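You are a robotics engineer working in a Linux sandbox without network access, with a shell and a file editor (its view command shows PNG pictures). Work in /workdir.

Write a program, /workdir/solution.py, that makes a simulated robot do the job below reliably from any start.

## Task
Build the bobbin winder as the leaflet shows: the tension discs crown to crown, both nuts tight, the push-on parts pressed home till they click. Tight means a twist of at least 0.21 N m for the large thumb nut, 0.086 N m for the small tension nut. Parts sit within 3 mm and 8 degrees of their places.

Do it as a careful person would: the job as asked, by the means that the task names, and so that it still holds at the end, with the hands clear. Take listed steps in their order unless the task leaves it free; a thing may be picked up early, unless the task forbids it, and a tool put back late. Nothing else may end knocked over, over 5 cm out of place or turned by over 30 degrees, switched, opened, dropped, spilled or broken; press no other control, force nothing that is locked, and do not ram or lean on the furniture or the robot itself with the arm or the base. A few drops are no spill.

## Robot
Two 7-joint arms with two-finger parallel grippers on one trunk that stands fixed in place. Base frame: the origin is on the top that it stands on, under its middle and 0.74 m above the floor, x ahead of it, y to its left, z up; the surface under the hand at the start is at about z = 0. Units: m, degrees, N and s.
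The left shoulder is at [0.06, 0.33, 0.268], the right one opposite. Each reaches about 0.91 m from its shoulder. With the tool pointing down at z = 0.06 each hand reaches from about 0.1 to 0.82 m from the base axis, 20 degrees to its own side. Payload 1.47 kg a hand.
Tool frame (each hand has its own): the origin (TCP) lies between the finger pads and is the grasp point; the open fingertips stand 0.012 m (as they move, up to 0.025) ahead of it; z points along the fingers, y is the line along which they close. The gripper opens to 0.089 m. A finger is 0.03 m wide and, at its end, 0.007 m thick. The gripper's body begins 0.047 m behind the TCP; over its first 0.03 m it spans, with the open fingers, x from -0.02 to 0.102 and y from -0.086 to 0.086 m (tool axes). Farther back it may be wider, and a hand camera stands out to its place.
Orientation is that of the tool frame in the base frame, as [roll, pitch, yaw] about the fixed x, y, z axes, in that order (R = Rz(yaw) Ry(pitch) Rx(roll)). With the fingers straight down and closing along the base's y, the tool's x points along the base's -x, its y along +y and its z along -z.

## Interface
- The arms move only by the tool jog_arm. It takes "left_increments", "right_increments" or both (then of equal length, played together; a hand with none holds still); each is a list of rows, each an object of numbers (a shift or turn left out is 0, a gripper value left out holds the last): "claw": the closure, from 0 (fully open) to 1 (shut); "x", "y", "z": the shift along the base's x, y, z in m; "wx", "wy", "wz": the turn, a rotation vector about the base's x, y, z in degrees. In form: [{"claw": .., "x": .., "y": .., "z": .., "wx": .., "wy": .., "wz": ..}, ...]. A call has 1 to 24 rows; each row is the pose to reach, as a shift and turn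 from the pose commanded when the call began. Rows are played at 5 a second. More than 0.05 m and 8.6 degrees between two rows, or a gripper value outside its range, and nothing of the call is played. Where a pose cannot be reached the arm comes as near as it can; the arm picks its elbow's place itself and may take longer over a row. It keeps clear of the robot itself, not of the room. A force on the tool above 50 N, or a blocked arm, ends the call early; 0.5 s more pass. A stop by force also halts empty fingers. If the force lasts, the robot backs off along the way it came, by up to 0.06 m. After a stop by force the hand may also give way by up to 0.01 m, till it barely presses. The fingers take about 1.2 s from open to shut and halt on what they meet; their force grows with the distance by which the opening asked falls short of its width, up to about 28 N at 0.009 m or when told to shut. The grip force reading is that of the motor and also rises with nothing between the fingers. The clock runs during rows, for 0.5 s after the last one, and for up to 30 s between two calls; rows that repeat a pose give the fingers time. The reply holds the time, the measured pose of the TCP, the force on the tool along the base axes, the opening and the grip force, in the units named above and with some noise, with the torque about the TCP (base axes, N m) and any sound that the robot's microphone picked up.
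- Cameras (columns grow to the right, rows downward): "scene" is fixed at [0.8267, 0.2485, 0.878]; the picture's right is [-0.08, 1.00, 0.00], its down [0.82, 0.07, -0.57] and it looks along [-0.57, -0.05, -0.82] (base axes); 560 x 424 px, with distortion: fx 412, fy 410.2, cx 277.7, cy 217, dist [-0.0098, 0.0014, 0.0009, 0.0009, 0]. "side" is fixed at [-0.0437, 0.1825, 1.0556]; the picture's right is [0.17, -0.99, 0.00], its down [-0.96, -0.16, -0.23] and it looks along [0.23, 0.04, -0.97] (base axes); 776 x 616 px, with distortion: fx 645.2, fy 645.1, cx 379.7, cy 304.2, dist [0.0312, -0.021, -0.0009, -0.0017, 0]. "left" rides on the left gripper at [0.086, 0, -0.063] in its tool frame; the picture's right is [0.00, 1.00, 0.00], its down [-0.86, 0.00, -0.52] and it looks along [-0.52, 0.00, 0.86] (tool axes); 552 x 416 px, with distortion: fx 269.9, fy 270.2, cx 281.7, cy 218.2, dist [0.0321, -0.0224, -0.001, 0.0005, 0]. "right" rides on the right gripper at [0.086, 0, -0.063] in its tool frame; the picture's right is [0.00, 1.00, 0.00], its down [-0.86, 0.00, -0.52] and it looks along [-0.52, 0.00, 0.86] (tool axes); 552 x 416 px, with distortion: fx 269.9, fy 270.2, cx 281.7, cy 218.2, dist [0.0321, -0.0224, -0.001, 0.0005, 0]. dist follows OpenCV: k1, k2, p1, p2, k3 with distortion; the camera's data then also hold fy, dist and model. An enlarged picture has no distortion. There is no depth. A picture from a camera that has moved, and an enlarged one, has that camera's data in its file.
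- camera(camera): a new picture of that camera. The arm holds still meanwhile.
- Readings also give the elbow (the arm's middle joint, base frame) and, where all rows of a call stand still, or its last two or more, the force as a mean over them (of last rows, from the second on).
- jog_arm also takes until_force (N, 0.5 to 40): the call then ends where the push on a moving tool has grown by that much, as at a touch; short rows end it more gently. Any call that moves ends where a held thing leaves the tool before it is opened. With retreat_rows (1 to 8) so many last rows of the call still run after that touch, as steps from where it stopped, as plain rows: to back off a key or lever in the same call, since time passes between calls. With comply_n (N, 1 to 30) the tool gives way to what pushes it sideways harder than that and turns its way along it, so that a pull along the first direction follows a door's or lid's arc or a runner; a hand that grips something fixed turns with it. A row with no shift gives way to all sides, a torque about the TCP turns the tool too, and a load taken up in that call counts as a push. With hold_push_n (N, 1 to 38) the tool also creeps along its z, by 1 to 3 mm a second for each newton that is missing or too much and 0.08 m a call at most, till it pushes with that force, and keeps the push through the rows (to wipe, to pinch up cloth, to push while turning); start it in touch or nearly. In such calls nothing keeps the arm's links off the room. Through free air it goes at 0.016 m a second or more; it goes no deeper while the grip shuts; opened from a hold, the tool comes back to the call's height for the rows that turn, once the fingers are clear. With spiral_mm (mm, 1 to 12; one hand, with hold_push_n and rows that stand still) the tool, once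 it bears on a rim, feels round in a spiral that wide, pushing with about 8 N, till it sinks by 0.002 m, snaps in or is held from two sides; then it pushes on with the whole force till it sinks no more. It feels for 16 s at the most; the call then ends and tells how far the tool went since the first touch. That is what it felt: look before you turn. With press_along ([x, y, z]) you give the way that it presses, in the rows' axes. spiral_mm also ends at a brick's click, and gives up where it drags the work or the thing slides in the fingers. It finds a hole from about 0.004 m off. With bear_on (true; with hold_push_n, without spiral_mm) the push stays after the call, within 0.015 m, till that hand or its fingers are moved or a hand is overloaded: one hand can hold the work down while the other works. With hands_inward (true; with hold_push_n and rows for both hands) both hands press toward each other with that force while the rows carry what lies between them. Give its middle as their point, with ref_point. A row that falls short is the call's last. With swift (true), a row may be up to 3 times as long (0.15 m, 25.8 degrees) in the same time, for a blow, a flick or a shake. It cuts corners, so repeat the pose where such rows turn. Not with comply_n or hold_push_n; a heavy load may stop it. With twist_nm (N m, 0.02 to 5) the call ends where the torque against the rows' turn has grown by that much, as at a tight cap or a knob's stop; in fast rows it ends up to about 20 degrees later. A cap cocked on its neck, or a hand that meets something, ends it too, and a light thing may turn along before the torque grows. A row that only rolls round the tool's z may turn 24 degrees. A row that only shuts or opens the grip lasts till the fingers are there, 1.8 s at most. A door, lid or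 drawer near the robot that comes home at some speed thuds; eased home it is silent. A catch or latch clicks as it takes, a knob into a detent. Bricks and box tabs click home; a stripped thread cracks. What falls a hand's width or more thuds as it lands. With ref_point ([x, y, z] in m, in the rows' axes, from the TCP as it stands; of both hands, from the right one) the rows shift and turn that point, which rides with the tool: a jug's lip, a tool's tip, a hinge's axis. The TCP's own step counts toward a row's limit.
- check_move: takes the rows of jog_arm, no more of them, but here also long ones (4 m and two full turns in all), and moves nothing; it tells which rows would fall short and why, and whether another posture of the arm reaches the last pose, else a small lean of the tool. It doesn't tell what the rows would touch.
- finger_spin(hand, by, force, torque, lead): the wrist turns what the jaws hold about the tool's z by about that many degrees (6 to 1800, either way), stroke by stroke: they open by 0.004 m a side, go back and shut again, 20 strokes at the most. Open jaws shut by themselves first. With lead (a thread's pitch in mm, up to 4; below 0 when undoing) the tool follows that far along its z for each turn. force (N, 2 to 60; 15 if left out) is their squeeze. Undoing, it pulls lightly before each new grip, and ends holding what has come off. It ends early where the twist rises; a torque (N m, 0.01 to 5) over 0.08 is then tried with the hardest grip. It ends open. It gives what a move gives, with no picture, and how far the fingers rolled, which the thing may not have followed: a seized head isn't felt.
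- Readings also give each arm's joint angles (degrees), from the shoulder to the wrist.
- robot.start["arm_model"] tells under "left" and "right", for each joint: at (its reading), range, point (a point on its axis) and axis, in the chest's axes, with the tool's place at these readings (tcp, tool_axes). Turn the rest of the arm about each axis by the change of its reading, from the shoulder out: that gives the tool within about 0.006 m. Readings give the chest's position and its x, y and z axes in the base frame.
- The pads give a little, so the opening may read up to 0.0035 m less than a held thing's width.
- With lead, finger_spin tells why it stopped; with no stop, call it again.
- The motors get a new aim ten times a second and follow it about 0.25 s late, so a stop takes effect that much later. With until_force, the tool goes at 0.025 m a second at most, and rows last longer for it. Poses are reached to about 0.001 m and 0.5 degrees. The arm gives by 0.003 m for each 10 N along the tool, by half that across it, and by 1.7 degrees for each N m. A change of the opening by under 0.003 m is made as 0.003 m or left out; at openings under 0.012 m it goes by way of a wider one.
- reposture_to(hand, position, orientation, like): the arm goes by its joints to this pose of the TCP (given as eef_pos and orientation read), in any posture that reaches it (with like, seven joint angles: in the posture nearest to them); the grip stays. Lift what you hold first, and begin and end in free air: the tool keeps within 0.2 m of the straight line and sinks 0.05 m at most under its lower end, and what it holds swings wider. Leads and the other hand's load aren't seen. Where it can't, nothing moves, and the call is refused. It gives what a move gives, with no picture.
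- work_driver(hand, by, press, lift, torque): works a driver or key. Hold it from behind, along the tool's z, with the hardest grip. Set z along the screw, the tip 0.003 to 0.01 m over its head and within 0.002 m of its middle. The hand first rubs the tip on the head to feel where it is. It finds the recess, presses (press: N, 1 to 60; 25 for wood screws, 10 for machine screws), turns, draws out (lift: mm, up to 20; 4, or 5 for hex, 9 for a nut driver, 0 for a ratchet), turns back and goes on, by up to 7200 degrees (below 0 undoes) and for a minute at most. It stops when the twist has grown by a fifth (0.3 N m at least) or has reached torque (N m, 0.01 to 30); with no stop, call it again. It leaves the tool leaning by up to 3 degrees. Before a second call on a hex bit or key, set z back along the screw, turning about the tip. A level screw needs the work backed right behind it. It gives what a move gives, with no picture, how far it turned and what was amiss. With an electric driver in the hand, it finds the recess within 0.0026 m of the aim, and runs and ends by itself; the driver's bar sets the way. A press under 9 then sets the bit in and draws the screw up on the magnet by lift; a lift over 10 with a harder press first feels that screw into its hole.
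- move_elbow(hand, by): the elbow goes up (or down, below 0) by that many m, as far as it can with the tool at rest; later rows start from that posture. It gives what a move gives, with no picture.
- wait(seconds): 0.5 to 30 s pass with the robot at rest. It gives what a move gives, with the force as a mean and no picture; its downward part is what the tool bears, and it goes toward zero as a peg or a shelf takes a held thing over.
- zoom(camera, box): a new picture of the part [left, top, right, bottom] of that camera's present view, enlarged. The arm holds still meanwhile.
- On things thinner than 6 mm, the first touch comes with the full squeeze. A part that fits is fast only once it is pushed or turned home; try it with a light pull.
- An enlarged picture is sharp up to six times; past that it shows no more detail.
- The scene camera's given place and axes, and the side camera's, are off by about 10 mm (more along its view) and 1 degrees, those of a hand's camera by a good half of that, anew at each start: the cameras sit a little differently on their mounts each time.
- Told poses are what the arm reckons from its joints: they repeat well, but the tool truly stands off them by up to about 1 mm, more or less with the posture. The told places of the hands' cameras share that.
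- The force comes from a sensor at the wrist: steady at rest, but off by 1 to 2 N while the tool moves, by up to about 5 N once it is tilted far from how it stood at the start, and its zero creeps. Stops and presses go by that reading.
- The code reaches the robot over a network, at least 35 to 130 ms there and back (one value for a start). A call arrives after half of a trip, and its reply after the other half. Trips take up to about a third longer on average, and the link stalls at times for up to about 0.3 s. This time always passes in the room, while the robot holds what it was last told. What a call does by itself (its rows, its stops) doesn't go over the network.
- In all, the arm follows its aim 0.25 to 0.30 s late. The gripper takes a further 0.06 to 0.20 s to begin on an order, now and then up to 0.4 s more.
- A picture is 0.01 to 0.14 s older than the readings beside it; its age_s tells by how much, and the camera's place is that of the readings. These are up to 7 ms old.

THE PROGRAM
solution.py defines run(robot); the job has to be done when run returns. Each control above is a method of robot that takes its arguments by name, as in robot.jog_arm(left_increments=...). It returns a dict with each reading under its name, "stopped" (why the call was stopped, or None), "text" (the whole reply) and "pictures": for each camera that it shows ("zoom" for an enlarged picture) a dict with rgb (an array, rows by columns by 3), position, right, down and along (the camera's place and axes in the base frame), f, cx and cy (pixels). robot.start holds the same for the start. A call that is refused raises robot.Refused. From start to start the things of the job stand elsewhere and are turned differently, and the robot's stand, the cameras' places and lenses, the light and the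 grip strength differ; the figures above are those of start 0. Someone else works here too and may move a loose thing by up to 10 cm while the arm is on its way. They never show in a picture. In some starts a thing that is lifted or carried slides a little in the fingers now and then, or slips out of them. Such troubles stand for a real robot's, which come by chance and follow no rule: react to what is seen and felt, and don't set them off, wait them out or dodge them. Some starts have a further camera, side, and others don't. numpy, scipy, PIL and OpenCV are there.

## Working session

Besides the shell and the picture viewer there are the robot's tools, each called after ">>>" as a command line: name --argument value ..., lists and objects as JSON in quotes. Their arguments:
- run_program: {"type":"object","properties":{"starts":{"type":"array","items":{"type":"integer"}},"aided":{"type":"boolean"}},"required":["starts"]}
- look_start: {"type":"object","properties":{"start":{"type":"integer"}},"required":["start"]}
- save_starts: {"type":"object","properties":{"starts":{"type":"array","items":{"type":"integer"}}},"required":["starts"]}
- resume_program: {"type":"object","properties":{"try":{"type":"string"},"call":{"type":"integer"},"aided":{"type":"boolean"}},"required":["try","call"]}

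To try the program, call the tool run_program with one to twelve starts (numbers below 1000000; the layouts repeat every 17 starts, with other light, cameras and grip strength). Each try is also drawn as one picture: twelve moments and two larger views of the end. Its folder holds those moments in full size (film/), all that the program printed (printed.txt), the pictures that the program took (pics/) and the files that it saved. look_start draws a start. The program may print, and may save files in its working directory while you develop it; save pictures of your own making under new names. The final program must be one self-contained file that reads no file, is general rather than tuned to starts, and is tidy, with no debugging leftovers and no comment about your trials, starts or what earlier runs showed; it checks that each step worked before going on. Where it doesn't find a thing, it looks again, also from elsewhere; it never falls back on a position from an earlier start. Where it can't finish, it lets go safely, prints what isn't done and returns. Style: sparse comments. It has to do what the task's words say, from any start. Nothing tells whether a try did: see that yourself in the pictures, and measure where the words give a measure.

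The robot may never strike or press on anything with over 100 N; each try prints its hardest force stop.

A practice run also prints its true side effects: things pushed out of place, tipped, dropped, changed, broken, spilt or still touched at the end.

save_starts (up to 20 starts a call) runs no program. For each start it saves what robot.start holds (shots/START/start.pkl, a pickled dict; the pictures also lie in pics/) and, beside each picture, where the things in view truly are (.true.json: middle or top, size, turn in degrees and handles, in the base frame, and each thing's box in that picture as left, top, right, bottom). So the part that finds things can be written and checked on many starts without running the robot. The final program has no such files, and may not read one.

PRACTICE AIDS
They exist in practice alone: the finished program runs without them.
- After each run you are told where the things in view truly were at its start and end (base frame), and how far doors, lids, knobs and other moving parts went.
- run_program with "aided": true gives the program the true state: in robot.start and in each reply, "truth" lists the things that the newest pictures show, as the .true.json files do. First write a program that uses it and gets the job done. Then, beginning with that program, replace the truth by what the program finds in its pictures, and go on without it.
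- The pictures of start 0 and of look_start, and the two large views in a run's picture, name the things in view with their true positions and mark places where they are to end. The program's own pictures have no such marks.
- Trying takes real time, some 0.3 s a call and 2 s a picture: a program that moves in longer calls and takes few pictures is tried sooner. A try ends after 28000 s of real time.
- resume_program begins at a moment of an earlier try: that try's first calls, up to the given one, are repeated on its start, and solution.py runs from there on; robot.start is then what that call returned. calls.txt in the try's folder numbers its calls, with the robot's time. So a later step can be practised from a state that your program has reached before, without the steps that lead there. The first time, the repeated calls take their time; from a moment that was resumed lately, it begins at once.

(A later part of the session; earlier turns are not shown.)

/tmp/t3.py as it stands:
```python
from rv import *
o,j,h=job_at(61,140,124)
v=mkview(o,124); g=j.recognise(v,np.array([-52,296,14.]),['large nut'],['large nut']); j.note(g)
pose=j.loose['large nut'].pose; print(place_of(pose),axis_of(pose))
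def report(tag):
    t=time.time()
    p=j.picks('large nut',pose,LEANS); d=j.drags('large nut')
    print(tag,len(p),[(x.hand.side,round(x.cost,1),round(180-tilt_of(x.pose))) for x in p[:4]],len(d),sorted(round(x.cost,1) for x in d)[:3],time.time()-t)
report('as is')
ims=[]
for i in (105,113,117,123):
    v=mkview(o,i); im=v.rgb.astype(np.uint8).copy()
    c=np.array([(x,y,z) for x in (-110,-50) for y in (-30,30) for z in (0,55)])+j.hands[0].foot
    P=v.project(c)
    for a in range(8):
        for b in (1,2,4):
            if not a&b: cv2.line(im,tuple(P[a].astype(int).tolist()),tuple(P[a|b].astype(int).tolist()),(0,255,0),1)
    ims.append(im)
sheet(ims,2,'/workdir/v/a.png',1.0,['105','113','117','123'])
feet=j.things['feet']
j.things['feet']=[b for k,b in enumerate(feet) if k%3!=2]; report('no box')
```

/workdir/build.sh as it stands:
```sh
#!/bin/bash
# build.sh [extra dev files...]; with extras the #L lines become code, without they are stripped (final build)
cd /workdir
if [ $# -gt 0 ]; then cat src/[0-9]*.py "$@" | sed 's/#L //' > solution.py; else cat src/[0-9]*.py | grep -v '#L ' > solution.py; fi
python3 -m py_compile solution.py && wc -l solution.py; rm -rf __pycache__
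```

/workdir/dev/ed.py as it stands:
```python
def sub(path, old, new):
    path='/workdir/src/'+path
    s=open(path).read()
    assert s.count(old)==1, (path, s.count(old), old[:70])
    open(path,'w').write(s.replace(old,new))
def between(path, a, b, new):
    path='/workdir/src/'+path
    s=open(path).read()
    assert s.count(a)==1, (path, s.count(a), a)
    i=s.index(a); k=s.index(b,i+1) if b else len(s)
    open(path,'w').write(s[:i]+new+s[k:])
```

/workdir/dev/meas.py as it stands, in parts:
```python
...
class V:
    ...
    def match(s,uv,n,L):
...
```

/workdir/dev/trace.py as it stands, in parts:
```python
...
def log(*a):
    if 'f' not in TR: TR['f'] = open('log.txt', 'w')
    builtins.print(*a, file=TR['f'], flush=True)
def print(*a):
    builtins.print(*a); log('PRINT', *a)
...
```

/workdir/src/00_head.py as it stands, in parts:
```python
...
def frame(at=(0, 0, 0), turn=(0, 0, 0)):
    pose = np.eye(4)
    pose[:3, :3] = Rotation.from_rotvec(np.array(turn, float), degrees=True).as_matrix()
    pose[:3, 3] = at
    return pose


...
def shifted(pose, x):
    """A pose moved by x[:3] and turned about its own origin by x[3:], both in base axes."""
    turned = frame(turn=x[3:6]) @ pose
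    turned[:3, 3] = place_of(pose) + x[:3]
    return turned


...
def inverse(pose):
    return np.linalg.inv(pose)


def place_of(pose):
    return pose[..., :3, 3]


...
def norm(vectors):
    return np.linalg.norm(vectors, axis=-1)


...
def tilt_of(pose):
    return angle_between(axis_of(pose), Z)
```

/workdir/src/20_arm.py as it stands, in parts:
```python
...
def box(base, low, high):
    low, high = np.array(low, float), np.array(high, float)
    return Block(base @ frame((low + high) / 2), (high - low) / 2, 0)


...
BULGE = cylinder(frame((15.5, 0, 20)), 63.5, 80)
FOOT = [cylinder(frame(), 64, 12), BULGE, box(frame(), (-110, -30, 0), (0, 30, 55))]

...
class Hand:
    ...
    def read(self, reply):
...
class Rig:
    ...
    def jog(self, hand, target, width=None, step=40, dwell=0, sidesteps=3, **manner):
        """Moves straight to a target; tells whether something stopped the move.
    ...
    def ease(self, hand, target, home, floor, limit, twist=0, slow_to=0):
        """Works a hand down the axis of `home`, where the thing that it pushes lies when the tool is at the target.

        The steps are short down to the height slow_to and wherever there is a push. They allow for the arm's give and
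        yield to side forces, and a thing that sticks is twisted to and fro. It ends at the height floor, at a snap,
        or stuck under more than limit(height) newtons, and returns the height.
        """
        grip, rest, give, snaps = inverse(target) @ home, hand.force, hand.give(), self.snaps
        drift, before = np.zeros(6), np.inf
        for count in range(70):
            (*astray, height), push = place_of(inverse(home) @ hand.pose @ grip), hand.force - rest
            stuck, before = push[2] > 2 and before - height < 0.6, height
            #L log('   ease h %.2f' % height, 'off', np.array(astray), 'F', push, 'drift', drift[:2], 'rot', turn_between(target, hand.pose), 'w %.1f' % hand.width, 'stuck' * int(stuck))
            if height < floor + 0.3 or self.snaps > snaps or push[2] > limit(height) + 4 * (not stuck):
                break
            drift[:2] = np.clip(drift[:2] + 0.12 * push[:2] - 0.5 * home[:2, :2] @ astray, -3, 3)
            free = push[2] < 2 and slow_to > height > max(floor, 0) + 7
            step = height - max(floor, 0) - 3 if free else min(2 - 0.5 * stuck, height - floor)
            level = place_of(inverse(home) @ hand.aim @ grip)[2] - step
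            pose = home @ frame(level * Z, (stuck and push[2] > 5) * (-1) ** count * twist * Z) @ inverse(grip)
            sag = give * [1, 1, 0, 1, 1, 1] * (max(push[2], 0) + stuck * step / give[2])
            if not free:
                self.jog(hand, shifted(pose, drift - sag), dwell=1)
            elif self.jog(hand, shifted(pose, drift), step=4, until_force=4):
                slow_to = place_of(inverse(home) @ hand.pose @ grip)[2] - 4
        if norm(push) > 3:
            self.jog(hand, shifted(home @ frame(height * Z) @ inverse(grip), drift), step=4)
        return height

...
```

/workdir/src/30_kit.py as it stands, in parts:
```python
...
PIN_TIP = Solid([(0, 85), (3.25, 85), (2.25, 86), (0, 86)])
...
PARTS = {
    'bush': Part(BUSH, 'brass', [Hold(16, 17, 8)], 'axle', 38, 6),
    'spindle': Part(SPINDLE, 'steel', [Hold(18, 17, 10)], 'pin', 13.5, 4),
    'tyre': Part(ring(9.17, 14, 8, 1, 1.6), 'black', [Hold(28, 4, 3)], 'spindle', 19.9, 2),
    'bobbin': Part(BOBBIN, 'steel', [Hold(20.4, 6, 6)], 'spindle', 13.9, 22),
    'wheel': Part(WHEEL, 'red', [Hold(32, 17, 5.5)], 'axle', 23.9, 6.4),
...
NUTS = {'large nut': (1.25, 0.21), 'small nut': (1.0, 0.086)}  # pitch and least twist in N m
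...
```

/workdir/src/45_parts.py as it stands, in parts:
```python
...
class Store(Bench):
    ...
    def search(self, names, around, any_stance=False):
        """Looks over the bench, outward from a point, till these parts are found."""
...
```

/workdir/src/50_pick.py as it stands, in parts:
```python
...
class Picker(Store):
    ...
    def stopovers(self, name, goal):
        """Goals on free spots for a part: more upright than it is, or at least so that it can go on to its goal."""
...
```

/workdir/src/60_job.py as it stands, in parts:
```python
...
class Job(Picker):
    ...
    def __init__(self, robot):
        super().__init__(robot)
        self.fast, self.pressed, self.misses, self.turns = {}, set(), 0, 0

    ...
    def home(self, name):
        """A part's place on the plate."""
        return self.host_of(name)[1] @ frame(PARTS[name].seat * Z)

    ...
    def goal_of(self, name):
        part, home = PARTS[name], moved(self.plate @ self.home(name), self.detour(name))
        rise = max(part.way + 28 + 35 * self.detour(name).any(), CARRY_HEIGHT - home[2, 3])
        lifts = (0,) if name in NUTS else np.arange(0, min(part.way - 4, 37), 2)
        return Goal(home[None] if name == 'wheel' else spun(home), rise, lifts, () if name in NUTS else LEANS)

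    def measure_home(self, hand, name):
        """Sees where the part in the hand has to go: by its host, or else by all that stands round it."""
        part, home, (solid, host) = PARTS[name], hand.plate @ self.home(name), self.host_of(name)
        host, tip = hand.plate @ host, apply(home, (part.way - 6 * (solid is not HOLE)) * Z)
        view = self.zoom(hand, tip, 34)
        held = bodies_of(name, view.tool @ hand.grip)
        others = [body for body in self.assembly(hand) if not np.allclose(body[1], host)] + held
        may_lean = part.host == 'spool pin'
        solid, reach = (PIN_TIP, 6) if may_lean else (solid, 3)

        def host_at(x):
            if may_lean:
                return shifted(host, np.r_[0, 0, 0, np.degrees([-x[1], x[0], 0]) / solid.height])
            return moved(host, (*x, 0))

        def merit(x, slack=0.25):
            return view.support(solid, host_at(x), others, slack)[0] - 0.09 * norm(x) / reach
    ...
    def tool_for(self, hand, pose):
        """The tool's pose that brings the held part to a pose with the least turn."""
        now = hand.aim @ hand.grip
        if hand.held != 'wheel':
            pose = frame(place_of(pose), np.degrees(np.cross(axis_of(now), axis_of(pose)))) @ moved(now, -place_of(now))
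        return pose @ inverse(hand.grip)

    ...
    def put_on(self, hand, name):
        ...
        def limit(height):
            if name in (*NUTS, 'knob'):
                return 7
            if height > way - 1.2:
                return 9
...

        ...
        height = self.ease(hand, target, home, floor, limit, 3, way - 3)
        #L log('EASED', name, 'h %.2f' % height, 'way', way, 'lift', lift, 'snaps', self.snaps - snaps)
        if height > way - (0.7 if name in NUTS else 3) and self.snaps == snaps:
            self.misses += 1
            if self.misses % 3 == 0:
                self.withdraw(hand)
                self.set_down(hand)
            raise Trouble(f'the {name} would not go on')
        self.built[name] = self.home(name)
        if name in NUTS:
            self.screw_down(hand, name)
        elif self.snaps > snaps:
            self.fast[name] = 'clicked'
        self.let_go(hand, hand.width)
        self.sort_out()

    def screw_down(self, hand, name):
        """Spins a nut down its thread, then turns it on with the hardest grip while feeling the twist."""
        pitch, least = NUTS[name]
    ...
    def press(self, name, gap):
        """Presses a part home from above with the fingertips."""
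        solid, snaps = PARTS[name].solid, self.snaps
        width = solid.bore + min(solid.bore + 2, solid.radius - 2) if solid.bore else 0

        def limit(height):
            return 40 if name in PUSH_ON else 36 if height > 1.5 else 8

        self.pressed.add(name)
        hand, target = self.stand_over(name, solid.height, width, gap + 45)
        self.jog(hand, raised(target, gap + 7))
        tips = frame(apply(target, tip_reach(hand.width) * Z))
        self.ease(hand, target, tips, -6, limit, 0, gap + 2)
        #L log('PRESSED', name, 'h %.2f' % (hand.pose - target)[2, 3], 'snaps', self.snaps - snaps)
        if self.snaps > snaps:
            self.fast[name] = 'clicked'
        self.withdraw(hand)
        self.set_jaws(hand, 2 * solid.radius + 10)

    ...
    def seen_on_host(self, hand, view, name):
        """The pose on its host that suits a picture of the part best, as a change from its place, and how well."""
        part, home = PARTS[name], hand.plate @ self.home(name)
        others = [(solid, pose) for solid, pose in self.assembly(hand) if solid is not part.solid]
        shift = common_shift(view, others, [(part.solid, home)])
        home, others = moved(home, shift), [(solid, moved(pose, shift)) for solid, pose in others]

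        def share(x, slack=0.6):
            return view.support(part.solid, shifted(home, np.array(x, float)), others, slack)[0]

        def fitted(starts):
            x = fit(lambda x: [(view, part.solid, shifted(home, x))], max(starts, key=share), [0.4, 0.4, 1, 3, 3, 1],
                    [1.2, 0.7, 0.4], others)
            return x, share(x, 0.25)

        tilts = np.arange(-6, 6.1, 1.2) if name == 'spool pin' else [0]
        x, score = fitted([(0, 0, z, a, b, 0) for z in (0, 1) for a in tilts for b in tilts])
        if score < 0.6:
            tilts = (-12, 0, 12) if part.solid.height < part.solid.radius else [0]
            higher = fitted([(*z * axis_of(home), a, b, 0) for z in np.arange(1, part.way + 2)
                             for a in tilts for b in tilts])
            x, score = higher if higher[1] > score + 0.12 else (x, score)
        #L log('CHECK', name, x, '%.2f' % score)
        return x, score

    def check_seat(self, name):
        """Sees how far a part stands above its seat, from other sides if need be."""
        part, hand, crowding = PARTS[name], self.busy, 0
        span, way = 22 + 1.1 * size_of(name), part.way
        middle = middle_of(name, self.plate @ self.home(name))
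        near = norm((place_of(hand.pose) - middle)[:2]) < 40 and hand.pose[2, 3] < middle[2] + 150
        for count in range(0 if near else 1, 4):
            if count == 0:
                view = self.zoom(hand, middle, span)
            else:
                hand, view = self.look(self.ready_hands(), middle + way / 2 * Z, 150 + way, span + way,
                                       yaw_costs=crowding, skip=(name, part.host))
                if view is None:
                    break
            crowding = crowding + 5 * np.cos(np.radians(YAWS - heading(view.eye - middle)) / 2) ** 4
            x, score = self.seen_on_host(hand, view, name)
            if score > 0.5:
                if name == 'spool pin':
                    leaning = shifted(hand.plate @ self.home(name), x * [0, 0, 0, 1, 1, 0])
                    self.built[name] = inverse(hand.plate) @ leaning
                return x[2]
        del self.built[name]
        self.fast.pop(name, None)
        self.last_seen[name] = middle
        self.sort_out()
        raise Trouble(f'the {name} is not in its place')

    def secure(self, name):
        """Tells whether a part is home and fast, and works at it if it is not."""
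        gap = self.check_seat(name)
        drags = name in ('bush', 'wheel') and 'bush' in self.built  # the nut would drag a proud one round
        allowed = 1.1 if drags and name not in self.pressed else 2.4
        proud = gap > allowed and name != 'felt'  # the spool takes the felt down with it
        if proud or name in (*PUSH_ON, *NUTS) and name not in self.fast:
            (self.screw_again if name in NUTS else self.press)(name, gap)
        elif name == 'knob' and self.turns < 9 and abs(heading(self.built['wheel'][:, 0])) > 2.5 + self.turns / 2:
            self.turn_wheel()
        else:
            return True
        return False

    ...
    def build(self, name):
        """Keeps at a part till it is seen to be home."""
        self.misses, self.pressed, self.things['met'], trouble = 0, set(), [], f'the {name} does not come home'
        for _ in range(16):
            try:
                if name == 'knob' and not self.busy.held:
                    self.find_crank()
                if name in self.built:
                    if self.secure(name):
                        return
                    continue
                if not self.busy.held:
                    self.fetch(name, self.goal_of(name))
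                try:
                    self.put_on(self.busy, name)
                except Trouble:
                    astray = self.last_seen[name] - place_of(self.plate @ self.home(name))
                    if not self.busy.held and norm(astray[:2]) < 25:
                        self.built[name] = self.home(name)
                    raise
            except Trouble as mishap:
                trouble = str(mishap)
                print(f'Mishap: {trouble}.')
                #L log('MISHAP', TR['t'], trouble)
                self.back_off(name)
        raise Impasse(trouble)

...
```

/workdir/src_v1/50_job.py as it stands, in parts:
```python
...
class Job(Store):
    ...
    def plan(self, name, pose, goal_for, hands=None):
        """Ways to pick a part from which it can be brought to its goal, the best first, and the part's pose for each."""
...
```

View /workdir/v/a.png

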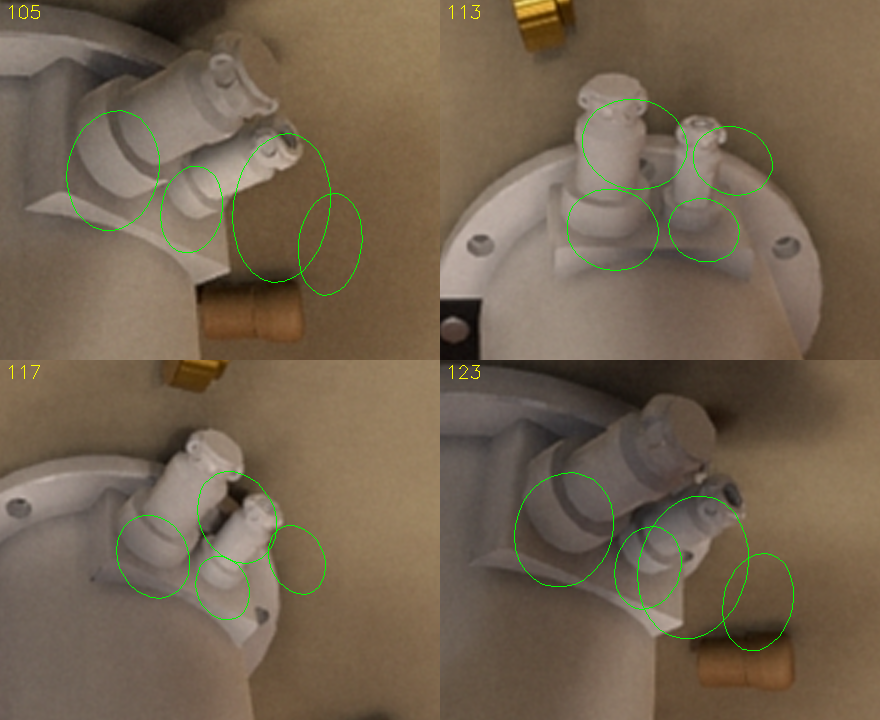

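```bash
cd /workdir/dev; cat > /tmp/e.py <<'E'
from ed import *
sub('20_arm.py', "box(frame(), (-110, -30, 0), (0, 30, 55))]", "box(frame(), (-92, -26, 0), (0, 26, 48))]")
sub('20_arm.py', '''        drift, before = np.zeros(6), np.inf
''', '''        drift, unloaded_drift, before = np.zeros(6), np.zeros(6), np.inf
''')
sub('20_arm.py', '''            if height < floor + 0.3 or self.snaps > snaps or push[2] > limit(height) + 4 * (not stuck):
                break
''', '''            if push[2] < 7:
                unloaded_drift = drift.copy()
            if height < floor + 0.3 or self.snaps > snaps or push[2] > limit(height) + 4 * (not stuck):
                break
''')
sub('20_arm.py', "@ inverse(grip), drift), step=4)\n        return height", "@ inverse(grip), unloaded_drift), step=4)\n        return height")
E
PYTHONPATH=.:$PYTHONPATH python3 /tmp/e.py; sed -i '/^ims=\[\]/,$d' /tmp/t3.py; cat >> /tmp/t3.py <<'E'
goal=j.goal_of('large nut'); print(len(j.plan('large nut',pose,goal)))
for s in j.stopovers('large nut',goal):
    p=j.plan('large nut',pose,s); print(round(tilt_of(s.poses[0])),place_of(s.poses[0]),len(p),min([x.cost for x in p],default=None))
E
OMP_NUM_THREADS=1 PYTHONPATH=.:$PYTHONPATH python3 /tmp/t3.py; cd ..
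cat > /tmp/t5.py <<'E'
import glob,re,numpy as np
np.set_printoptions(precision=1,suppress=True,linewidth=200)
arr=lambda s: np.array(s.split(),float)
rows=[]
for d in sorted(glob.glob('/workdir/runs/0[3-6]*/log.txt')):
    s=open(d).read()
    try:
        c=arr(re.findall(r'CHECK spool pin \[(.*?)\]',s)[-1]); f,p,t=[arr(re.findall(r'HOME %s \[(.*?)\]'%n,s)[0]) for n in ('felt','spool','stopper')]
        e=re.search(r'ease h .*? F \[(.*?)\].*\n.*\nEASED stopper',s); F=arr(e[1])[2]
    except Exception: continue
    c=np.radians([c[4],-c[3]])*86
    rows.append([np.linalg.norm(x) for x in (c,f,c+f,c+f+p,c+f+p+t)]+[F])
print(len(rows)); print(np.percentile(rows,[50,90,97,100],axis=0))
E
python3 /tmp/t5.py
```

```text
[-54.07 304.65  14.  ] [ 0.28 -0.96 -0.  ]
as is 0 [] 0 [] 0.8956394195556641
0
0 [255.38  70.44   0.  ] 0 None
0 [255.24 210.44   0.  ] 0 None
0 [ 255.73 -249.56    0.  ] 0 None
19 [252.68  70.44   2.9 ] 0 None
19 [252.53 210.44   2.9 ] 0 None
19 [ 253.02 -249.56    2.9 ] 0 None
38 [250.27  70.44   6.18] 0 None
38 [250.12 210.44   6.18] 0 None
38 [ 250.61 -249.56    6.18] 0 None
64
[[ 1.   0.8  0.9  1.   1.  17.5]
 [ 3.7  3.5  1.5  2.3  3.  25.4]
 [ 4.   4.1  2.6  3.6  5.5 28.2]
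 [ 4.6  5.3  4.8  8.3  7.  29.9]]
```

```bash
cd /workdir/dev; cat > /tmp/e.py <<'E'
from ed import *
f='60_job.py'
sub(f, "self.fast, self.pressed, self.misses, self.turns = {}, set(), 0, 0", "self.fast, self.pressed, self.misses, self.turns = {}, {}, 0, 0")
sub(f, "(PIN_TIP, 6) if may_lean else (solid, 3)", "(PIN_TIP, 9 if name == 'felt' else 6) if may_lean else (solid, 3)")
sub(f, '''        self.built[name] = self.home(name)
        if name in NUTS:
            self.screw_down(hand, name)
        elif self.snaps > snaps:
            self.fast[name] = 'clicked'
''', '''        self.built[name] = self.home(name)
        self.pressed.pop(name, None)
        if name in NUTS:
            self.screw_down(hand, name)
        elif self.snaps > snaps:
            self.fast[name] = 'clicked'
        if name == 'stopper' and tilt_of(home) > 1.5:  # the spool pin has play in its hole, so it is set upright
            upright = hand.plate @ self.home('spool pin') @ frame((PARTS[name].seat + height) * Z)
            self.jog(hand, self.tool_for(hand, upright), step=1, dwell=1, until_force=10)
''')
sub(f, "        self.pressed.add(name)\n", "        self.pressed[name] = np.inf\n")
sub(f, "        self.ease(hand, target, tips, -6, limit, 0, gap + 2)\n", "        self.pressed[name] = self.ease(hand, target, tips, -6, limit, 0, gap + 2)\n")
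sub(f, '''                if name == 'spool pin':
                    leaning = shifted(hand.plate @ self.home(name), x * [0, 0, 0, 1, 1, 0])
                    self.built[name] = inverse(hand.plate) @ leaning
''', '')
sub(f, '''        """Tells whether a part is home and fast, and works at it if it is not."""
        gap = self.check_seat(name)
''', '''        """Tells by click, sight or touch whether a part is home and fast, and works at it if it is not."""
        gap = 0 if self.fast.get(name) == 'clicked' else min(self.check_seat(name), self.pressed.get(name, np.inf))
''')
sub(f, '''        """Keeps at a part till it is seen to be home."""
        self.misses, self.pressed, self.things['met'], trouble = 0, set(), [], f'the {name} does not come home'
''', '''        """Keeps at a part till it is known to be home."""
        self.misses, self.things['met'], trouble = 0, [], f'the {name} does not come home'
''')
sub(f, '''        """The pose on its host that suits a picture of the part best, as a change from its place, and how well."""
''', '''        """The height above its seat that suits a picture of the part best, and how well."""
''')
sub(f, '''        #L log('CHECK', name, x, '%.2f' % score)
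        return x, score
''', '''        #L log('CHECK', name, x, '%.2f' % score)
        return x[2], score
''')
sub(f, '''            x, score = self.seen_on_host(hand, view, name)
            if score > 0.5:
                return x[2]
''', '''            gap, score = self.seen_on_host(hand, view, name)
            if score > 0.5:
                return gap
''')
E
PYTHONPATH=.:$PYTHONPATH python3 /tmp/e.py; sed -i 's/^v=mkview(o,124)/j.things["feet"]=[b._replace(pose=moved(b.pose,x.foot)) for x in j.hands for b in FOOT]; v=mkview(o,124)/' /tmp/t3.py; OMP_NUM_THREADS=1 PYTHONPATH=.:$PYTHONPATH python3 /tmp/t3.py; cd ..; grep -h "heard" runs/0[3-6]*/log.txt | sed 's/.*heard/heard/' | sort | uniq -c | sort -rn | head; grep -h "^EASED.*snaps [1-9]\|^PRESSED.*snaps [1-9]" runs/0[3-6]*/log.txt | sed 's/ h .*snaps/ snaps/' | sort | uniq -c; grep -h "^EASED.*snaps [1-9]\|^PRESSED.*snaps [1-9]" runs/0[3-6]*/log.txt | sed 's/.* h //' | awk '{print $1}' | sort -n | tail -4
```

```text
[-54.07 304.65  14.  ] [ 0.28 -0.96 -0.  ]
as is 0 [] 469 [np.float64(5.0), np.float64(5.3), np.float64(5.3)] 1.6809775829315186
0
0 [255.38  70.44   0.  ] 0 None
0 [255.24 210.44   0.  ] 0 None
0 [ 255.73 -249.56    0.  ] 0 None
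19 [252.68  70.44   2.9 ] 0 None
19 [252.53 210.44   2.9 ] 0 None
19 [ 253.02 -249.56    2.9 ] 0 None
38 [250.27  70.44   6.18] 0 None
38 [250.12 210.44   6.18] 0 None
38 [ 250.61 -249.56    6.18] 0 None
    326 heard: snap
     11 heard: pop
      5 heard: thud
      5 heard: snap / hardest press of base, trunk or arm so far: 34 N / stops so far: 1
      5 heard: snap / hardest press of base, trunk or arm so far: 116 N / stops so far: 2
      4 heard: snap / stops so far: 3, the hardest at 134 N
      4 heard: snap / stops so far: 1, the hardest at 50 N
      4 heard: snap / hardest press of base, trunk or arm so far: 40 N / stops so far: 2
      3 heard: snap / stops so far: 4, the hardest at 50 N
      1 heard: thud, thud
     67 EASED guide post snaps 1
     12 EASED knob snaps 1
     76 EASED spool pin snaps 1
     66 EASED stopper snaps 1
     35 EASED tyre snaps 1
      1 PRESSED guide post snaps 1
     57 PRESSED knob snaps 1
      1 PRESSED spool pin snaps 1
     36 PRESSED tyre snaps 1
9.51
9.53
9.82
11.18
```

```bash
cd /workdir; cat > /tmp/t6.py <<'E'
import glob,re,numpy as np,collections
S=collections.Counter()
for d in sorted(glob.glob('/workdir/runs/0[2-6]*/log.txt')):
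    L=open(d).read().split('\n')
    for i,l in enumerate(L):
        m=re.match(r'(EASED|PRESSED) (.*?) h (\S+).*snaps [1-9]',l)
        if m:
            nxt=[x for x in L[i+1:i+200] if x.startswith(('CHECK','PRESSED','====='))][:3]
            z=float(re.search(r'\[(.*?)\]',nxt[0])[1].split()[2]) if nxt and nxt[0].startswith('CHECK') else 99
            if float(m[3])>2.5 or z>2.4 or (nxt and float(nxt[0].split()[-1])<=0.5): print(d.split('/')[3],l,'|',' | '.join(re.sub(' +',' ',x)[:60] for x in nxt[:2]))
E
python3 /tmp/t6.py | cut -c1-200 | head -40
```

```text
023_start11 EASED stopper h -0.08 way 10.5 lift 0.0 snaps 1 | CHECK stopper [-0.65 0.25 0.49 -0.63 -0.86 -0. ] 0.42 | CHECK stopper [-0.57 0.57 0.1 -0.93 0.3 -0. ] 0.71
024_start30 EASED stopper h -1.37 way 10.5 lift 0.0 snaps 1 | CHECK stopper [ 0.17 -0.07 1.26 1.67 10.76 -0.02] 0.47 | CHECK stopper [ 0.65 0.37 -0.36 1.47 1.35 0. ] 0.68
035_start54 EASED spool pin h 9.82 way 8 lift 0.0 snaps 1 | 
035_start54 EASED spool pin h 9.20 way 8 lift 0.0 snaps 1 | 
035_start54 EASED spool pin h 9.43 way 8 lift 0.0 snaps 1 | 
035_start54 EASED spool pin h 8.73 way 8 lift 0.0 snaps 1 | 
035_start54 EASED spool pin h 8.71 way 8 lift 0.0 snaps 1 | 
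035_start54 EASED spool pin h 8.80 way 8 lift 0.0 snaps 1 | 
035_start54 EASED spool pin h 9.53 way 8 lift 0.0 snaps 1 | 
035_start54 EASED spool pin h 11.18 way 8 lift 0.0 snaps 1 | 
035_start54 EASED spool pin h 8.49 way 8 lift 0.0 snaps 1 | 
035_start54 EASED spool pin h 9.51 way 8 lift 0.0 snaps 1 | 
035_start54 EASED spool pin h 9.10 way 8 lift 0.0 snaps 1 | 
061_start157 EASED stopper h -1.18 way 10.5 lift 0.0 snaps 1 | CHECK stopper [-0.24 0.47 2.51 -1.61 -0.36 -0. ] 0.82 | PRESSED stopper h 1.22 snaps 0
```

```bash
cd /workdir; ./build.sh dev/trace.py
```

```text
2366 solution.py
```

>>> run_program --starts '[140,157,120]'

```text
start 140: the program ran to its end; ended at 1861 s after 1322 calls; force stops 0; side effects: none; picture: runs/062_start140/film.png
truly, at the start (base frame, m): axle bush middle [0.188, 0.417, 0.012], turned -44.0 degrees; drive wheel middle [0.237, 0.133, 0.013], turned 10.0 degrees; flat washer middle [0.08, -0.04, 0.021], turned -90.0 degrees; bobbin spindle middle [0.006, 0.115, 0.018], turned -132.0 degrees; steel bobbin middle [0.239, 0.412, 0.006], turned -69.0 degrees; tension disc middle [0.08, -0.095, 0.022], turned -90.0 degrees; tension disc middle [0.08, -0.15, 0.022], turned -90.0 degrees; tension spring middle [0.161, -0.103, 0.019], turned -89.0 degrees; felt pad middle [0.135, -0.04, 0.022], turned -90.0 degrees; mint thread spool middle [0.29, -0.027, 0.028], turned -35.0 degrees; large thumb nut middle [-0.029, 0.277, 0.008], turned 19.0 degrees; rubber tyre middle [0.135, -0.15, 0.024], turned -90.0 degrees; small tension nut middle [0.261, 0.302, 0.006], turned -55.0 degrees; guide post middle [-0.048, -0.14, 0.007], turned 50.0 degrees; spool pin middle [0.19, -0.04, 0.047], turned -90.0 degrees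; spool stopper middle [0.19, -0.15, 0.027], turned -90.0 degrees
truly, at the end (base frame, m): axle bush middle [0.115, 0.22, 0.03], turned -111.0 degrees; drive wheel middle [0.115, 0.22, 0.031], turned -89.0 degrees; flat washer middle [0.115, 0.22, 0.043], turned -146.0 degrees; bobbin spindle middle [0.115, 0.151, 0.034], turned -118.0 degrees; steel bobbin middle [0.115, 0.151, 0.044], turned -175.0 degrees; tension disc middle [0.083, 0.098, 0.026], turned -58.0 degrees; tension disc middle [0.083, 0.098, 0.03], turned -142.0 degrees; tension spring middle [0.083, 0.098, 0.039], turned -139.0 degrees; felt pad middle [0.127, 0.045, 0.022], turned -134.0 degrees; mint thread spool middle [0.128, 0.045, 0.052], turned 13.0 degrees; large thumb nut middle [0.115, 0.22, 0.052], turned 44.0 degrees; crank knob middle [0.115, 0.178, 0.044], turned -108.0 degrees; rubber tyre middle [0.115, 0.151, 0.022], turned -32.0 degrees; small tension nut middle [0.083, 0.098, 0.052], turned -75.0 degrees; guide post middle [0.15, 0.098, 0.025], turned -52.0 degrees; spool pin middle [0.127, 0.045, 0.047], turned -81.0 degrees
On its bush the wheel cannot pass the arm's foot, so the bush comes off and goes in after it.
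Mishap: the wheel slipped out of the fingers.
The bobbin winder is built: tyre clicked, large nut tight at 0.33 N m, knob clicked, small nut tight at 0.13 N m, guide post clicked, spool pin clicked, stopper clicked
t 1861.2 cpu 270

start 157: the program ran to its end; ended at 2078 s after 1446 calls; force stops 0; side effects: none; picture: runs/062_start157/film.png
truly, at the start (base frame, m): axle bush middle [0.188, 0.417, 0.012], turned -44.0 degrees; drive wheel middle [0.237, 0.133, 0.013], turned 10.0 degrees; flat washer middle [0.08, -0.04, 0.021], turned -90.0 degrees; bobbin spindle middle [0.006, 0.115, 0.018], turned -132.0 degrees; steel bobbin middle [0.239, 0.412, 0.006], turned -69.0 degrees; tension disc middle [0.08, -0.095, 0.022], turned -90.0 degrees; tension disc middle [0.08, -0.15, 0.022], turned -90.0 degrees; tension spring middle [0.161, -0.103, 0.019], turned -89.0 degrees; felt pad middle [0.135, -0.04, 0.022], turned -90.0 degrees; mint thread spool middle [0.29, -0.027, 0.028], turned -35.0 degrees; large thumb nut middle [-0.029, 0.277, 0.008], turned 19.0 degrees; crank knob middle [0.074, 0.455, 0.01], turned -31.0 degrees; rubber tyre middle [0.135, -0.15, 0.024], turned -90.0 degrees; small tension nut middle [0.261, 0.302, 0.006], turned -55.0 degrees; guide post middle [-0.048, -0.14, 0.007], turned 50.0 degrees; spool pin middle [0.19, -0.04, 0.047], turned -90.0 degrees
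truly, at the end (base frame, m): axle bush middle [0.115, 0.22, 0.03], turned 55.0 degrees; drive wheel middle [0.115, 0.219, 0.032], turned -90.0 degrees; flat washer middle [0.115, 0.219, 0.043], turned -83.0 degrees; bobbin spindle middle [0.115, 0.151, 0.034], turned -155.0 degrees; steel bobbin middle [0.115, 0.151, 0.044], turned -162.0 degrees; tension disc middle [0.083, 0.098, 0.026], turned -127.0 degrees; tension disc middle [0.083, 0.098, 0.03], turned -136.0 degrees; tension spring middle [0.083, 0.099, 0.039], turned -127.0 degrees; felt pad middle [0.126, 0.045, 0.022], turned -66.0 degrees; mint thread spool middle [0.127, 0.046, 0.052], turned -29.0 degrees; large thumb nut middle [0.115, 0.22, 0.052], turned 93.0 degrees; crank knob middle [0.115, 0.177, 0.044], turned -101.0 degrees; rubber tyre middle [0.115, 0.151, 0.022], turned -18.0 degrees; small tension nut middle [0.083, 0.098, 0.052], turned 124.0 degrees; guide post middle [0.15, 0.098, 0.025], turned 33.0 degrees; spool pin middle [0.127, 0.046, 0.047], turned -116.0 degrees
Mishap: the bush is not where it was.
On its bush the wheel cannot pass the arm's foot, so the bush comes off and goes in after it.
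Mishap: the wheel cannot be put on as it was held.
The bobbin winder is built: tyre clicked, large nut tight at 0.36 N m, knob clicked, small nut tight at 0.15 N m, guide post clicked, spool pin clicked, stopper clicked
t 2077.4 cpu 286

start 120: the program ran to its end; ended at 1337 s after 827 calls; force stops 0; side effects: none; picture: runs/062_start120/film.png
truly, at the start (base frame, m): axle bush middle [0.351, 0.41, 0.012], turned 74.0 degrees; drive wheel middle [0.566, 0.261, 0.013], turned -118.0 degrees; flat washer middle [0.17, 0.057, 0.021], turned -135.0 degrees; bobbin spindle middle [0.567, 0.488, 0.018], turned -50.0 degrees; steel bobbin middle [0.394, 0.006, 0.006], turned 11.0 degrees; tension disc middle [0.131, 0.018, 0.022], turned -135.0 degrees; tension disc middle [0.092, -0.021, 0.022], turned -135.0 degrees; tension spring middle [0.154, -0.026, 0.019], turned -145.0 degrees; felt pad middle [0.209, 0.018, 0.022], turned -135.0 degrees; mint thread spool middle [0.492, 0.124, 0.028], turned -96.0 degrees; large thumb nut middle [0.335, 0.293, 0.008], turned -168.0 degrees; crank knob middle [0.324, 0.49, 0.01], turned 124.0 degrees; rubber tyre middle [0.131, -0.06, 0.024], turned -135.0 degrees; small tension nut middle [0.352, 0.348, 0.006], turned -11.0 degrees; guide post middle [-0.02, 0.137, 0.007], turned -162.0 degrees; spool pin middle [0.247, -0.021, 0.047], turned -135.0 degrees
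truly, at the end (base frame, m): axle bush middle [0.378, 0.216, 0.03], turned 6.0 degrees; drive wheel middle [0.378, 0.216, 0.032], turned -135.0 degrees; flat washer middle [0.378, 0.216, 0.043], turned -129.0 degrees; bobbin spindle middle [0.329, 0.167, 0.034], turned -140.0 degrees; steel bobbin middle [0.329, 0.166, 0.044], turned 0.0 degrees; tension disc middle [0.269, 0.152, 0.026], turned -107.0 degrees; tension disc middle [0.269, 0.152, 0.03], turned -177.0 degrees; tension spring middle [0.269, 0.152, 0.039], turned -119.0 degrees; felt pad middle [0.263, 0.084, 0.022], turned -127.0 degrees; mint thread spool middle [0.264, 0.083, 0.052], turned -88.0 degrees; large thumb nut middle [0.378, 0.216, 0.052], turned 180.0 degrees; crank knob middle [0.348, 0.185, 0.044], turned -133.0 degrees; rubber tyre middle [0.329, 0.167, 0.022], turned -171.0 degrees; small tension nut middle [0.269, 0.152, 0.052], turned -79.0 degrees; guide post middle [0.317, 0.105, 0.025], turned -72.0 degrees; spool pin middle [0.263, 0.083, 0.047], turned -114.0 degrees
Mishap: the tyre slipped out of the fingers.
Mishap: the guide post slipped out of the fingers.
The bobbin winder is built: tyre clicked, large nut tight at 0.37 N m, knob clicked, small nut tight at 0.17 N m, guide post clicked, spool pin clicked, stopper clicked
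t 1337.1 cpu 176
```

```bash
cd /workdir; for s in 140 157 120; do f=runs/062_start$s/log.txt; echo "== $s barred: $(grep -c 'would meet' $f)"; grep -B3 -A2 "^EASED stopper" $f | cut -c1-150; grep "^HOME stopper\|^HOME felt\|^HOME spool \[" $f; done; grep -h -A2 "would meet" runs/061_*/log.txt runs/062_*/log.txt | grep -v REFUSED | cut -c1-170 | head -20
```

```text
== 140 barred: 0
  [1853.5] jog_arm left_increments:2r:x=-0.36 y=0.46 z=-1.49 wx=0.07 wy=0.02 wz=6.00 -> [127.   45.2 110.3] w15.5 F [ 0.2 -0.2 11. ]   | heard: snap
   ease h 1.22 off [ 0.21 -0.19] F [-0.5  0.3  9.7] drift [-0.63  0.39] rot [-0.04 -0.08  2.51] w 15.5 
  [1854.5] jog_arm left_increments:2r:x=0.85 y=-1.96 z=5.18 wx=-0.40 wy=-0.10 wz=-3.00 -> [127.5  45.7 110.4] w15.5 F [ 0.5 -0.7  2. ]   | 
EASED stopper h 1.22 way 10.5 lift 0.0 snaps 1
  [1855.9] jog_arm left_increments:2r:claw=0.74 -> [127.4  45.6 110.4] w23.5 F [ 0.9 -0.4  1.3]   | 
  [1856.7] jog_arm left_increments:1r:z=37.20 -> [127.2  46.3 147.9] w23.5 F [ 0.8 -0.5  1.3]   | 
HOME felt [-0.13  0.72] 0.90 26
HOME spool [0.11 0.28] 0.92 22
HOME stopper [-0.13 -0.44] 0.79 26
== 157 barred: 0
  [2069.0] jog_arm left_increments:2r:x=-0.39 y=0.79 z=-2.01 wx=0.04 wy=0.01 wz=0.00 -> [127.1  46.2 108.3] w16.0 F [-1.5 -1.1 24.2]   | heard: snap
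   ease h -0.91 off [ 1.12 -0.23] F [-1.5 -0.9 24.1] drift [-0.57  2.33] rot [-0.57  0.   -0.01] w 16.0 
  [2070.5] jog_arm left_increments:4r:x=1.47 y=-6.16 z=13.20 wx=-0.80 wy=-0.20 wz=-0.01 -> [126.8  46.7 108.4] w16.0 F [-1.8 -2.2  0.2]   | 
EASED stopper h -0.91 way 10.5 lift 0.0 snaps 1
  [2071.7] jog_arm left_increments:2r:claw=0.73 -> [127.5  47.4 108.3] w24.0 F [0.1 0.  0.3]   | 
  [2072.6] jog_arm left_increments:1r:z=39.23 -> [126.9  47.5 147.8] w24.0 F [ 0.2 -0.1  0.1]   | 
HOME felt [ 0.45 -0.28] 0.85 26
HOME spool [-0.2   0.71] 0.82 26
HOME stopper [-1.73 -0.8 ] 0.84 26
== 120 barred: 0
  [1327.9] jog_arm left_increments:2r:x=-1.11 y=1.38 z=-1.58 wx=0.12 wy=0.23 wz=-3.00 -> [264.3  81.9 108.8] w16.0 F [ 0.9 -0.1 27.7]   | heard: snap
   ease h -0.75 off [ 0.13 -0.26] F [-1.   0.3 28. ] drift [-1.04  2.61] rot [ 0.08 -0.06 -2.88] w 16.0 
  [1329.6] jog_arm left_increments:5r:x=4.13 y=-5.84 z=14.85 wx=-0.80 wy=-0.77 wz=3.00 -> [263.4  82.4 108.8] w16.0 F [ 2.2 -0.7  0.3]   | 
EASED stopper h -0.75 way 10.5 lift 0.0 snaps 1
  [1331.6] jog_arm left_increments:2r:claw=0.73 -> [264.4  83.1 108.7] w24.0 F [ 1.9 -0.6 -0.2]   | 
  [1332.5] jog_arm left_increments:1r:z=39.26 -> [263.8  83.7 147.6] w24.0 F [ 2.  -0.5 -0.2]   | 
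HOME felt [ 0.16 -0.23] 0.88 26
HOME spool [-0.01 -0.75] 0.82 26
HOME stopper [0.73 0.02] 0.60 26
  [549.9] jog_arm right_increments:1r:z=-38.00 -> [115.8 220.4 101.6] w9.9 F [ 0.4 -0.4 -0.1]   | right hand out of reach, approached as far as the arm can: row 1 (row 1:
  [550.7] jog_arm right_increments:1r:x=0.54 y=-1.07 -> [116.  219.1 101.3] w9.9 F [-0.1 -0.1  0. ]   | 
  [551.5] jog_arm right_increments:1r:z=-9.49 -> [115.9 219.2  92.2] w9.9 F [-0.2 -0.2  0.3]   | 
--
  [502.9] jog_arm right_increments:3r:z=87.04 -> [115.1 221.1 137.1] w39.7 F [-0.3  0.3  0. ]   | right hand out of reach, approached as far as the arm can: row 3 (row 3:
  [503.8] jog_arm right_increments:1r:x=0.54 y=-1.07 -> [115.6 220.6 137.1] w39.7 F [-0.2  0.3  0. ]   | 
  [504.7] jog_arm right_increments:1r:z=3.94 -> [115.6 220.1 141.5] w39.7 F [-0.2  0.4 -0.4]   | 
```

```bash
cd /workdir; ./build.sh; md5sum solution.py; awk 'length>120' solution.py; grep -n "#L\|TR\[\|open(\|pickle\|truth\|import " solution.py; cat > /tmp/lint.py <<'E'
import ast,re,collections
s=open('/workdir/solution.py').read(); t=ast.parse(s)
words=collections.Counter(re.findall(r'[A-Za-z_]\w*',s))
for n in ast.walk(t):
    if isinstance(n,(ast.FunctionDef,ast.ClassDef)) and words[n.name]<2 and not n.name.startswith('__'): print('unused def',n.name)
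    if isinstance(n,ast.FunctionDef):
        st={x.id for x in ast.walk(n) if isinstance(x,ast.Name) and isinstance(x.ctx,ast.Store)}|{a.arg for a in n.args.args}
        ld={x.id for x in ast.walk(n) if isinstance(x,ast.Name) and isinstance(x.ctx,ast.Load)}
        u=st-ld-{'_','self'}
        if u: print('unused in',n.name,u)
for n in t.body:
    if isinstance(n,ast.Assign):
        for x in ast.walk(n.targets[0]):
            if isinstance(x,ast.Name) and words[x.id]<2: print('unused const',x.id)
E
python3 /tmp/lint.py; grep -n "#" solution.py | grep -v "# ----" | cut -c1-170; cp /tmp/lint.py dev/lint.py
```

```text
2287 solution.py
ce303bb353e315399c76af1588720e35  solution.py
2:from collections import namedtuple
4:import cv2
5:import numpy as np
6:from scipy.optimize import linear_sum_assignment
7:from scipy.spatial.transform import Rotation
unused def run
unused in blocks {'eye'}
442:SELF_CLEARANCE = 18  # about how near the robot lets its parts come to each other
444:JOINT_STIFFNESS = np.array([790, 1140, 1140, 1540, 450, 550, 220])  # N m a radian
446:# Spheres round the links of the right arm as it stands straight up: link, x, y, z from its foot, radius.
908:TOP = 12  # height of the plate and of the peg board
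957:# The jaws take a part by a width at a height, their tips that much deeper.
960:# The parts in the leaflet's order. Each slides a way along its host, till its foot is seat above the host's foot.
983:NUTS = {'large nut': (1.25, 0.21), 'small nut': (1.0, 0.086)}  # pitch and least twist in N m
985:# Ranges of log(red / green), log(blue / green) and log(green).
1372:        if name == 'spool pin' and abs(pose[2, 2]) < 0.5:  # any straight edge passes for its shaft
1425:        above = (middle - middle_of(name, resting))[2]  # a dark chamfer makes a part look smaller, hence lower
1556:THIN = 1  # with less headroom a part has to be pinched by the fingers' corners
1559:# A held part is to come down by rise to any of the poses, and may be let go above it by any of the lifts.
1707:            if thin:  # the full squeeze would make the fingers ride up on it while it lies
1851:        wide_bore = PARTS[name].solid.bore > 6  # the tips' short edge would wedge in it
1968:            if abs(sight[2]) < 0.4:  # a level view tells nothing about the distance
2025:        if name == 'stopper' and tilt_of(home) > 1.5:  # the spool pin has play in its hole, so it is set upright
2168:        drags = name in ('bush', 'wheel') and 'bush' in self.built  # the nut would drag a proud one round
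2170:        proud = gap > allowed and name != 'felt'  # the spool takes the felt down with it
```

```bash
cd /workdir; grep -n -A6 "def blocks" src/10_vision.py; grep -n "\.blocks(" src/10_vision.py
```

```text
81:    def blocks(self, points, eye):
82-        """Whether the body lies between each point and the eye."""
83-        rays = unit(eye - points)
84-        nearest = ((self.height / 2 * Z - points) * rays).sum(1)
85-        span = np.hypot(self.radius, self.height / 2)
86-        first = np.maximum(nearest - span, 0.4)
87-        steps = first[:, None] + np.maximum(nearest + span - first, 0)[:, None] * np.linspace(0, 1, 80)
--
111:    def blocks(self, points, eye):
112-        return np.zeros(len(points), bool)
113-
114-
115-class View:
116-    """A pinhole picture; of a hand camera also with the tool's pose and opening."""
117-
78:        keep = keep[~self.blocks(points[keep], eye)]
192:            keep[keep] = ~other.blocks(apply(back, world[keep]), apply(back, self.eye))
```

```bash
cd /workdir; cp solution.py dev/sol_063.py; md5sum solution.py
```

```text
ce303bb353e315399c76af1588720e35  solution.py
```

>>> run_program --starts '[121,122]'

```text
start 121: the program ran to its end; ended at 1389 s after 900 calls; force stops 0; side effects: none; picture: runs/063_start121/film.png
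truly, at the start (base frame, m): axle bush middle [0.324, 0.274, 0.012], turned -140.0 degrees; drive wheel middle [0.463, 0.489, 0.013], turned 48.0 degrees; flat washer middle [0.17, 0.057, 0.021], turned -135.0 degrees; bobbin spindle middle [0.397, 0.308, 0.018], turned -60.0 degrees; steel bobbin middle [0.445, 0.179, 0.006], turned 146.0 degrees; tension disc middle [0.131, 0.018, 0.022], turned -135.0 degrees; tension disc middle [0.092, -0.021, 0.022], turned -135.0 degrees; tension spring middle [0.166, -0.01, 0.019], turned -153.0 degrees; felt pad middle [0.209, 0.018, 0.022], turned -135.0 degrees; mint thread spool middle [0.106, 0.188, 0.028], turned -52.0 degrees; large thumb nut middle [0.259, 0.266, 0.008], turned 44.0 degrees; crank knob middle [0.458, 0.26, 0.01], turned -78.0 degrees; rubber tyre middle [0.131, -0.06, 0.024], turned -135.0 degrees; small tension nut middle [0.558, 0.156, 0.006], turned -51.0 degrees; guide post middle [0.052, -0.124, 0.007], turned 85.0 degrees; spool pin middle [0.247, -0.021, 0.047], turned -135.0 degrees
truly, at the end (base frame, m): axle bush middle [0.379, 0.216, 0.03], turned -148.0 degrees; drive wheel middle [0.379, 0.215, 0.032], turned -135.0 degrees; flat washer middle [0.378, 0.216, 0.043], turned -38.0 degrees; bobbin spindle middle [0.329, 0.167, 0.034], turned -75.0 degrees; steel bobbin middle [0.329, 0.167, 0.044], turned 143.0 degrees; tension disc middle [0.269, 0.152, 0.026], turned -67.0 degrees; tension disc middle [0.269, 0.152, 0.03], turned -132.0 degrees; tension spring middle [0.269, 0.153, 0.039], turned -141.0 degrees; felt pad middle [0.263, 0.083, 0.022], turned -119.0 degrees; mint thread spool middle [0.263, 0.083, 0.052], turned -65.0 degrees; large thumb nut middle [0.378, 0.216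, 0.052], turned 33.0 degrees; crank knob middle [0.349, 0.185, 0.044], turned -133.0 degrees; rubber tyre middle [0.329, 0.167, 0.022], turned -120.0 degrees; small tension nut middle [0.269, 0.152, 0.052], turned -135.0 degrees; guide post middle [0.317, 0.105, 0.025], turned -58.0 degrees; spool pin middle [0.263, 0.083, 0.047], turned -117.0 degrees
Mishap: the fingers missed the bush.
The bobbin winder is built: tyre clicked, large nut tight at 0.38 N m, knob clicked, small nut tight at 0.13 N m, guide post clicked, spool pin clicked, stopper clicked

start 122: the program ran to its end; ended at 1278 s after 883 calls; force stops 0; side effects: none; picture: runs/063_start122/film.png
truly, at the start (base frame, m): axle bush middle [0.417, 0.122, 0.012], turned 162.0 degrees; drive wheel middle [0.417, 0.393, 0.013], turned -12.0 degrees; flat washer middle [0.28, 0.01, 0.021], turned -90.0 degrees; bobbin spindle middle [0.445, 0.254, 0.018], turned 60.0 degrees; steel bobbin middle [0.501, 0.179, 0.006], turned -55.0 degrees; tension disc middle [0.28, -0.045, 0.022], turned -90.0 degrees; tension disc middle [0.28, -0.1, 0.022], turned -90.0 degrees; tension spring middle [0.324, -0.058, 0.019], turned -79.0 degrees; felt pad middle [0.335, 0.01, 0.022], turned -90.0 degrees; mint thread spool middle [0.489, 0.089, 0.028], turned 119.0 degrees; large thumb nut middle [0.281, 0.552, 0.008], turned -81.0 degrees; crank knob middle [0.174, 0.341, 0.01], turned -138.0 degrees; rubber tyre middle [0.335, -0.1, 0.024], turned -90.0 degrees; small tension nut middle [0.322, 0.416, 0.006], turned -7.0 degrees; guide post middle [0.459, -0.041, 0.007], turned 17.0 degrees; spool pin middle [0.39, 0.01, 0.047], turned -90.0 degrees
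truly, at the end (base frame, m): axle bush middle [0.315, 0.27, 0.03], turned -162.0 degrees; drive wheel middle [0.315, 0.269, 0.032], turned -90.0 degrees; flat washer middle [0.315, 0.27, 0.043], turned -21.0 degrees; bobbin spindle middle [0.315, 0.201, 0.034], turned 65.0 degrees; steel bobbin middle [0.315, 0.2, 0.044], turned -104.0 degrees; tension disc middle [0.283, 0.148, 0.026], turned -70.0 degrees; tension disc middle [0.283, 0.148, 0.03], turned -71.0 degrees; tension spring middle [0.283, 0.147, 0.039], turned -38.0 degrees; felt pad middle [0.326, 0.095, 0.022], turned -94.0 degrees; mint thread spool middle [0.326, 0.094, 0.052], turned 120.0 degrees; large thumb nut middle [0.315, 0.27, 0.052], turned -139.0 degrees; crank knob middle [0.315, 0.227, 0.044], turned -117.0 degrees; rubber tyre middle [0.315, 0.201, 0.022], turned -45.0 degrees; small tension nut middle [0.283, 0.148, 0.052], turned -167.0 degrees; guide post middle [0.35, 0.148, 0.025], turned -170.0 degrees; spool pin middle [0.326, 0.094, 0.047], turned -82.0 degrees
Mishap: the knob slipped out of the fingers.
Mishap: the knob would not go on.
The bobbin winder is built: tyre clicked, large nut tight at 0.36 N m, knob clicked, small nut tight at 0.13 N m, guide post clicked, spool pin clicked, stopper clicked
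```

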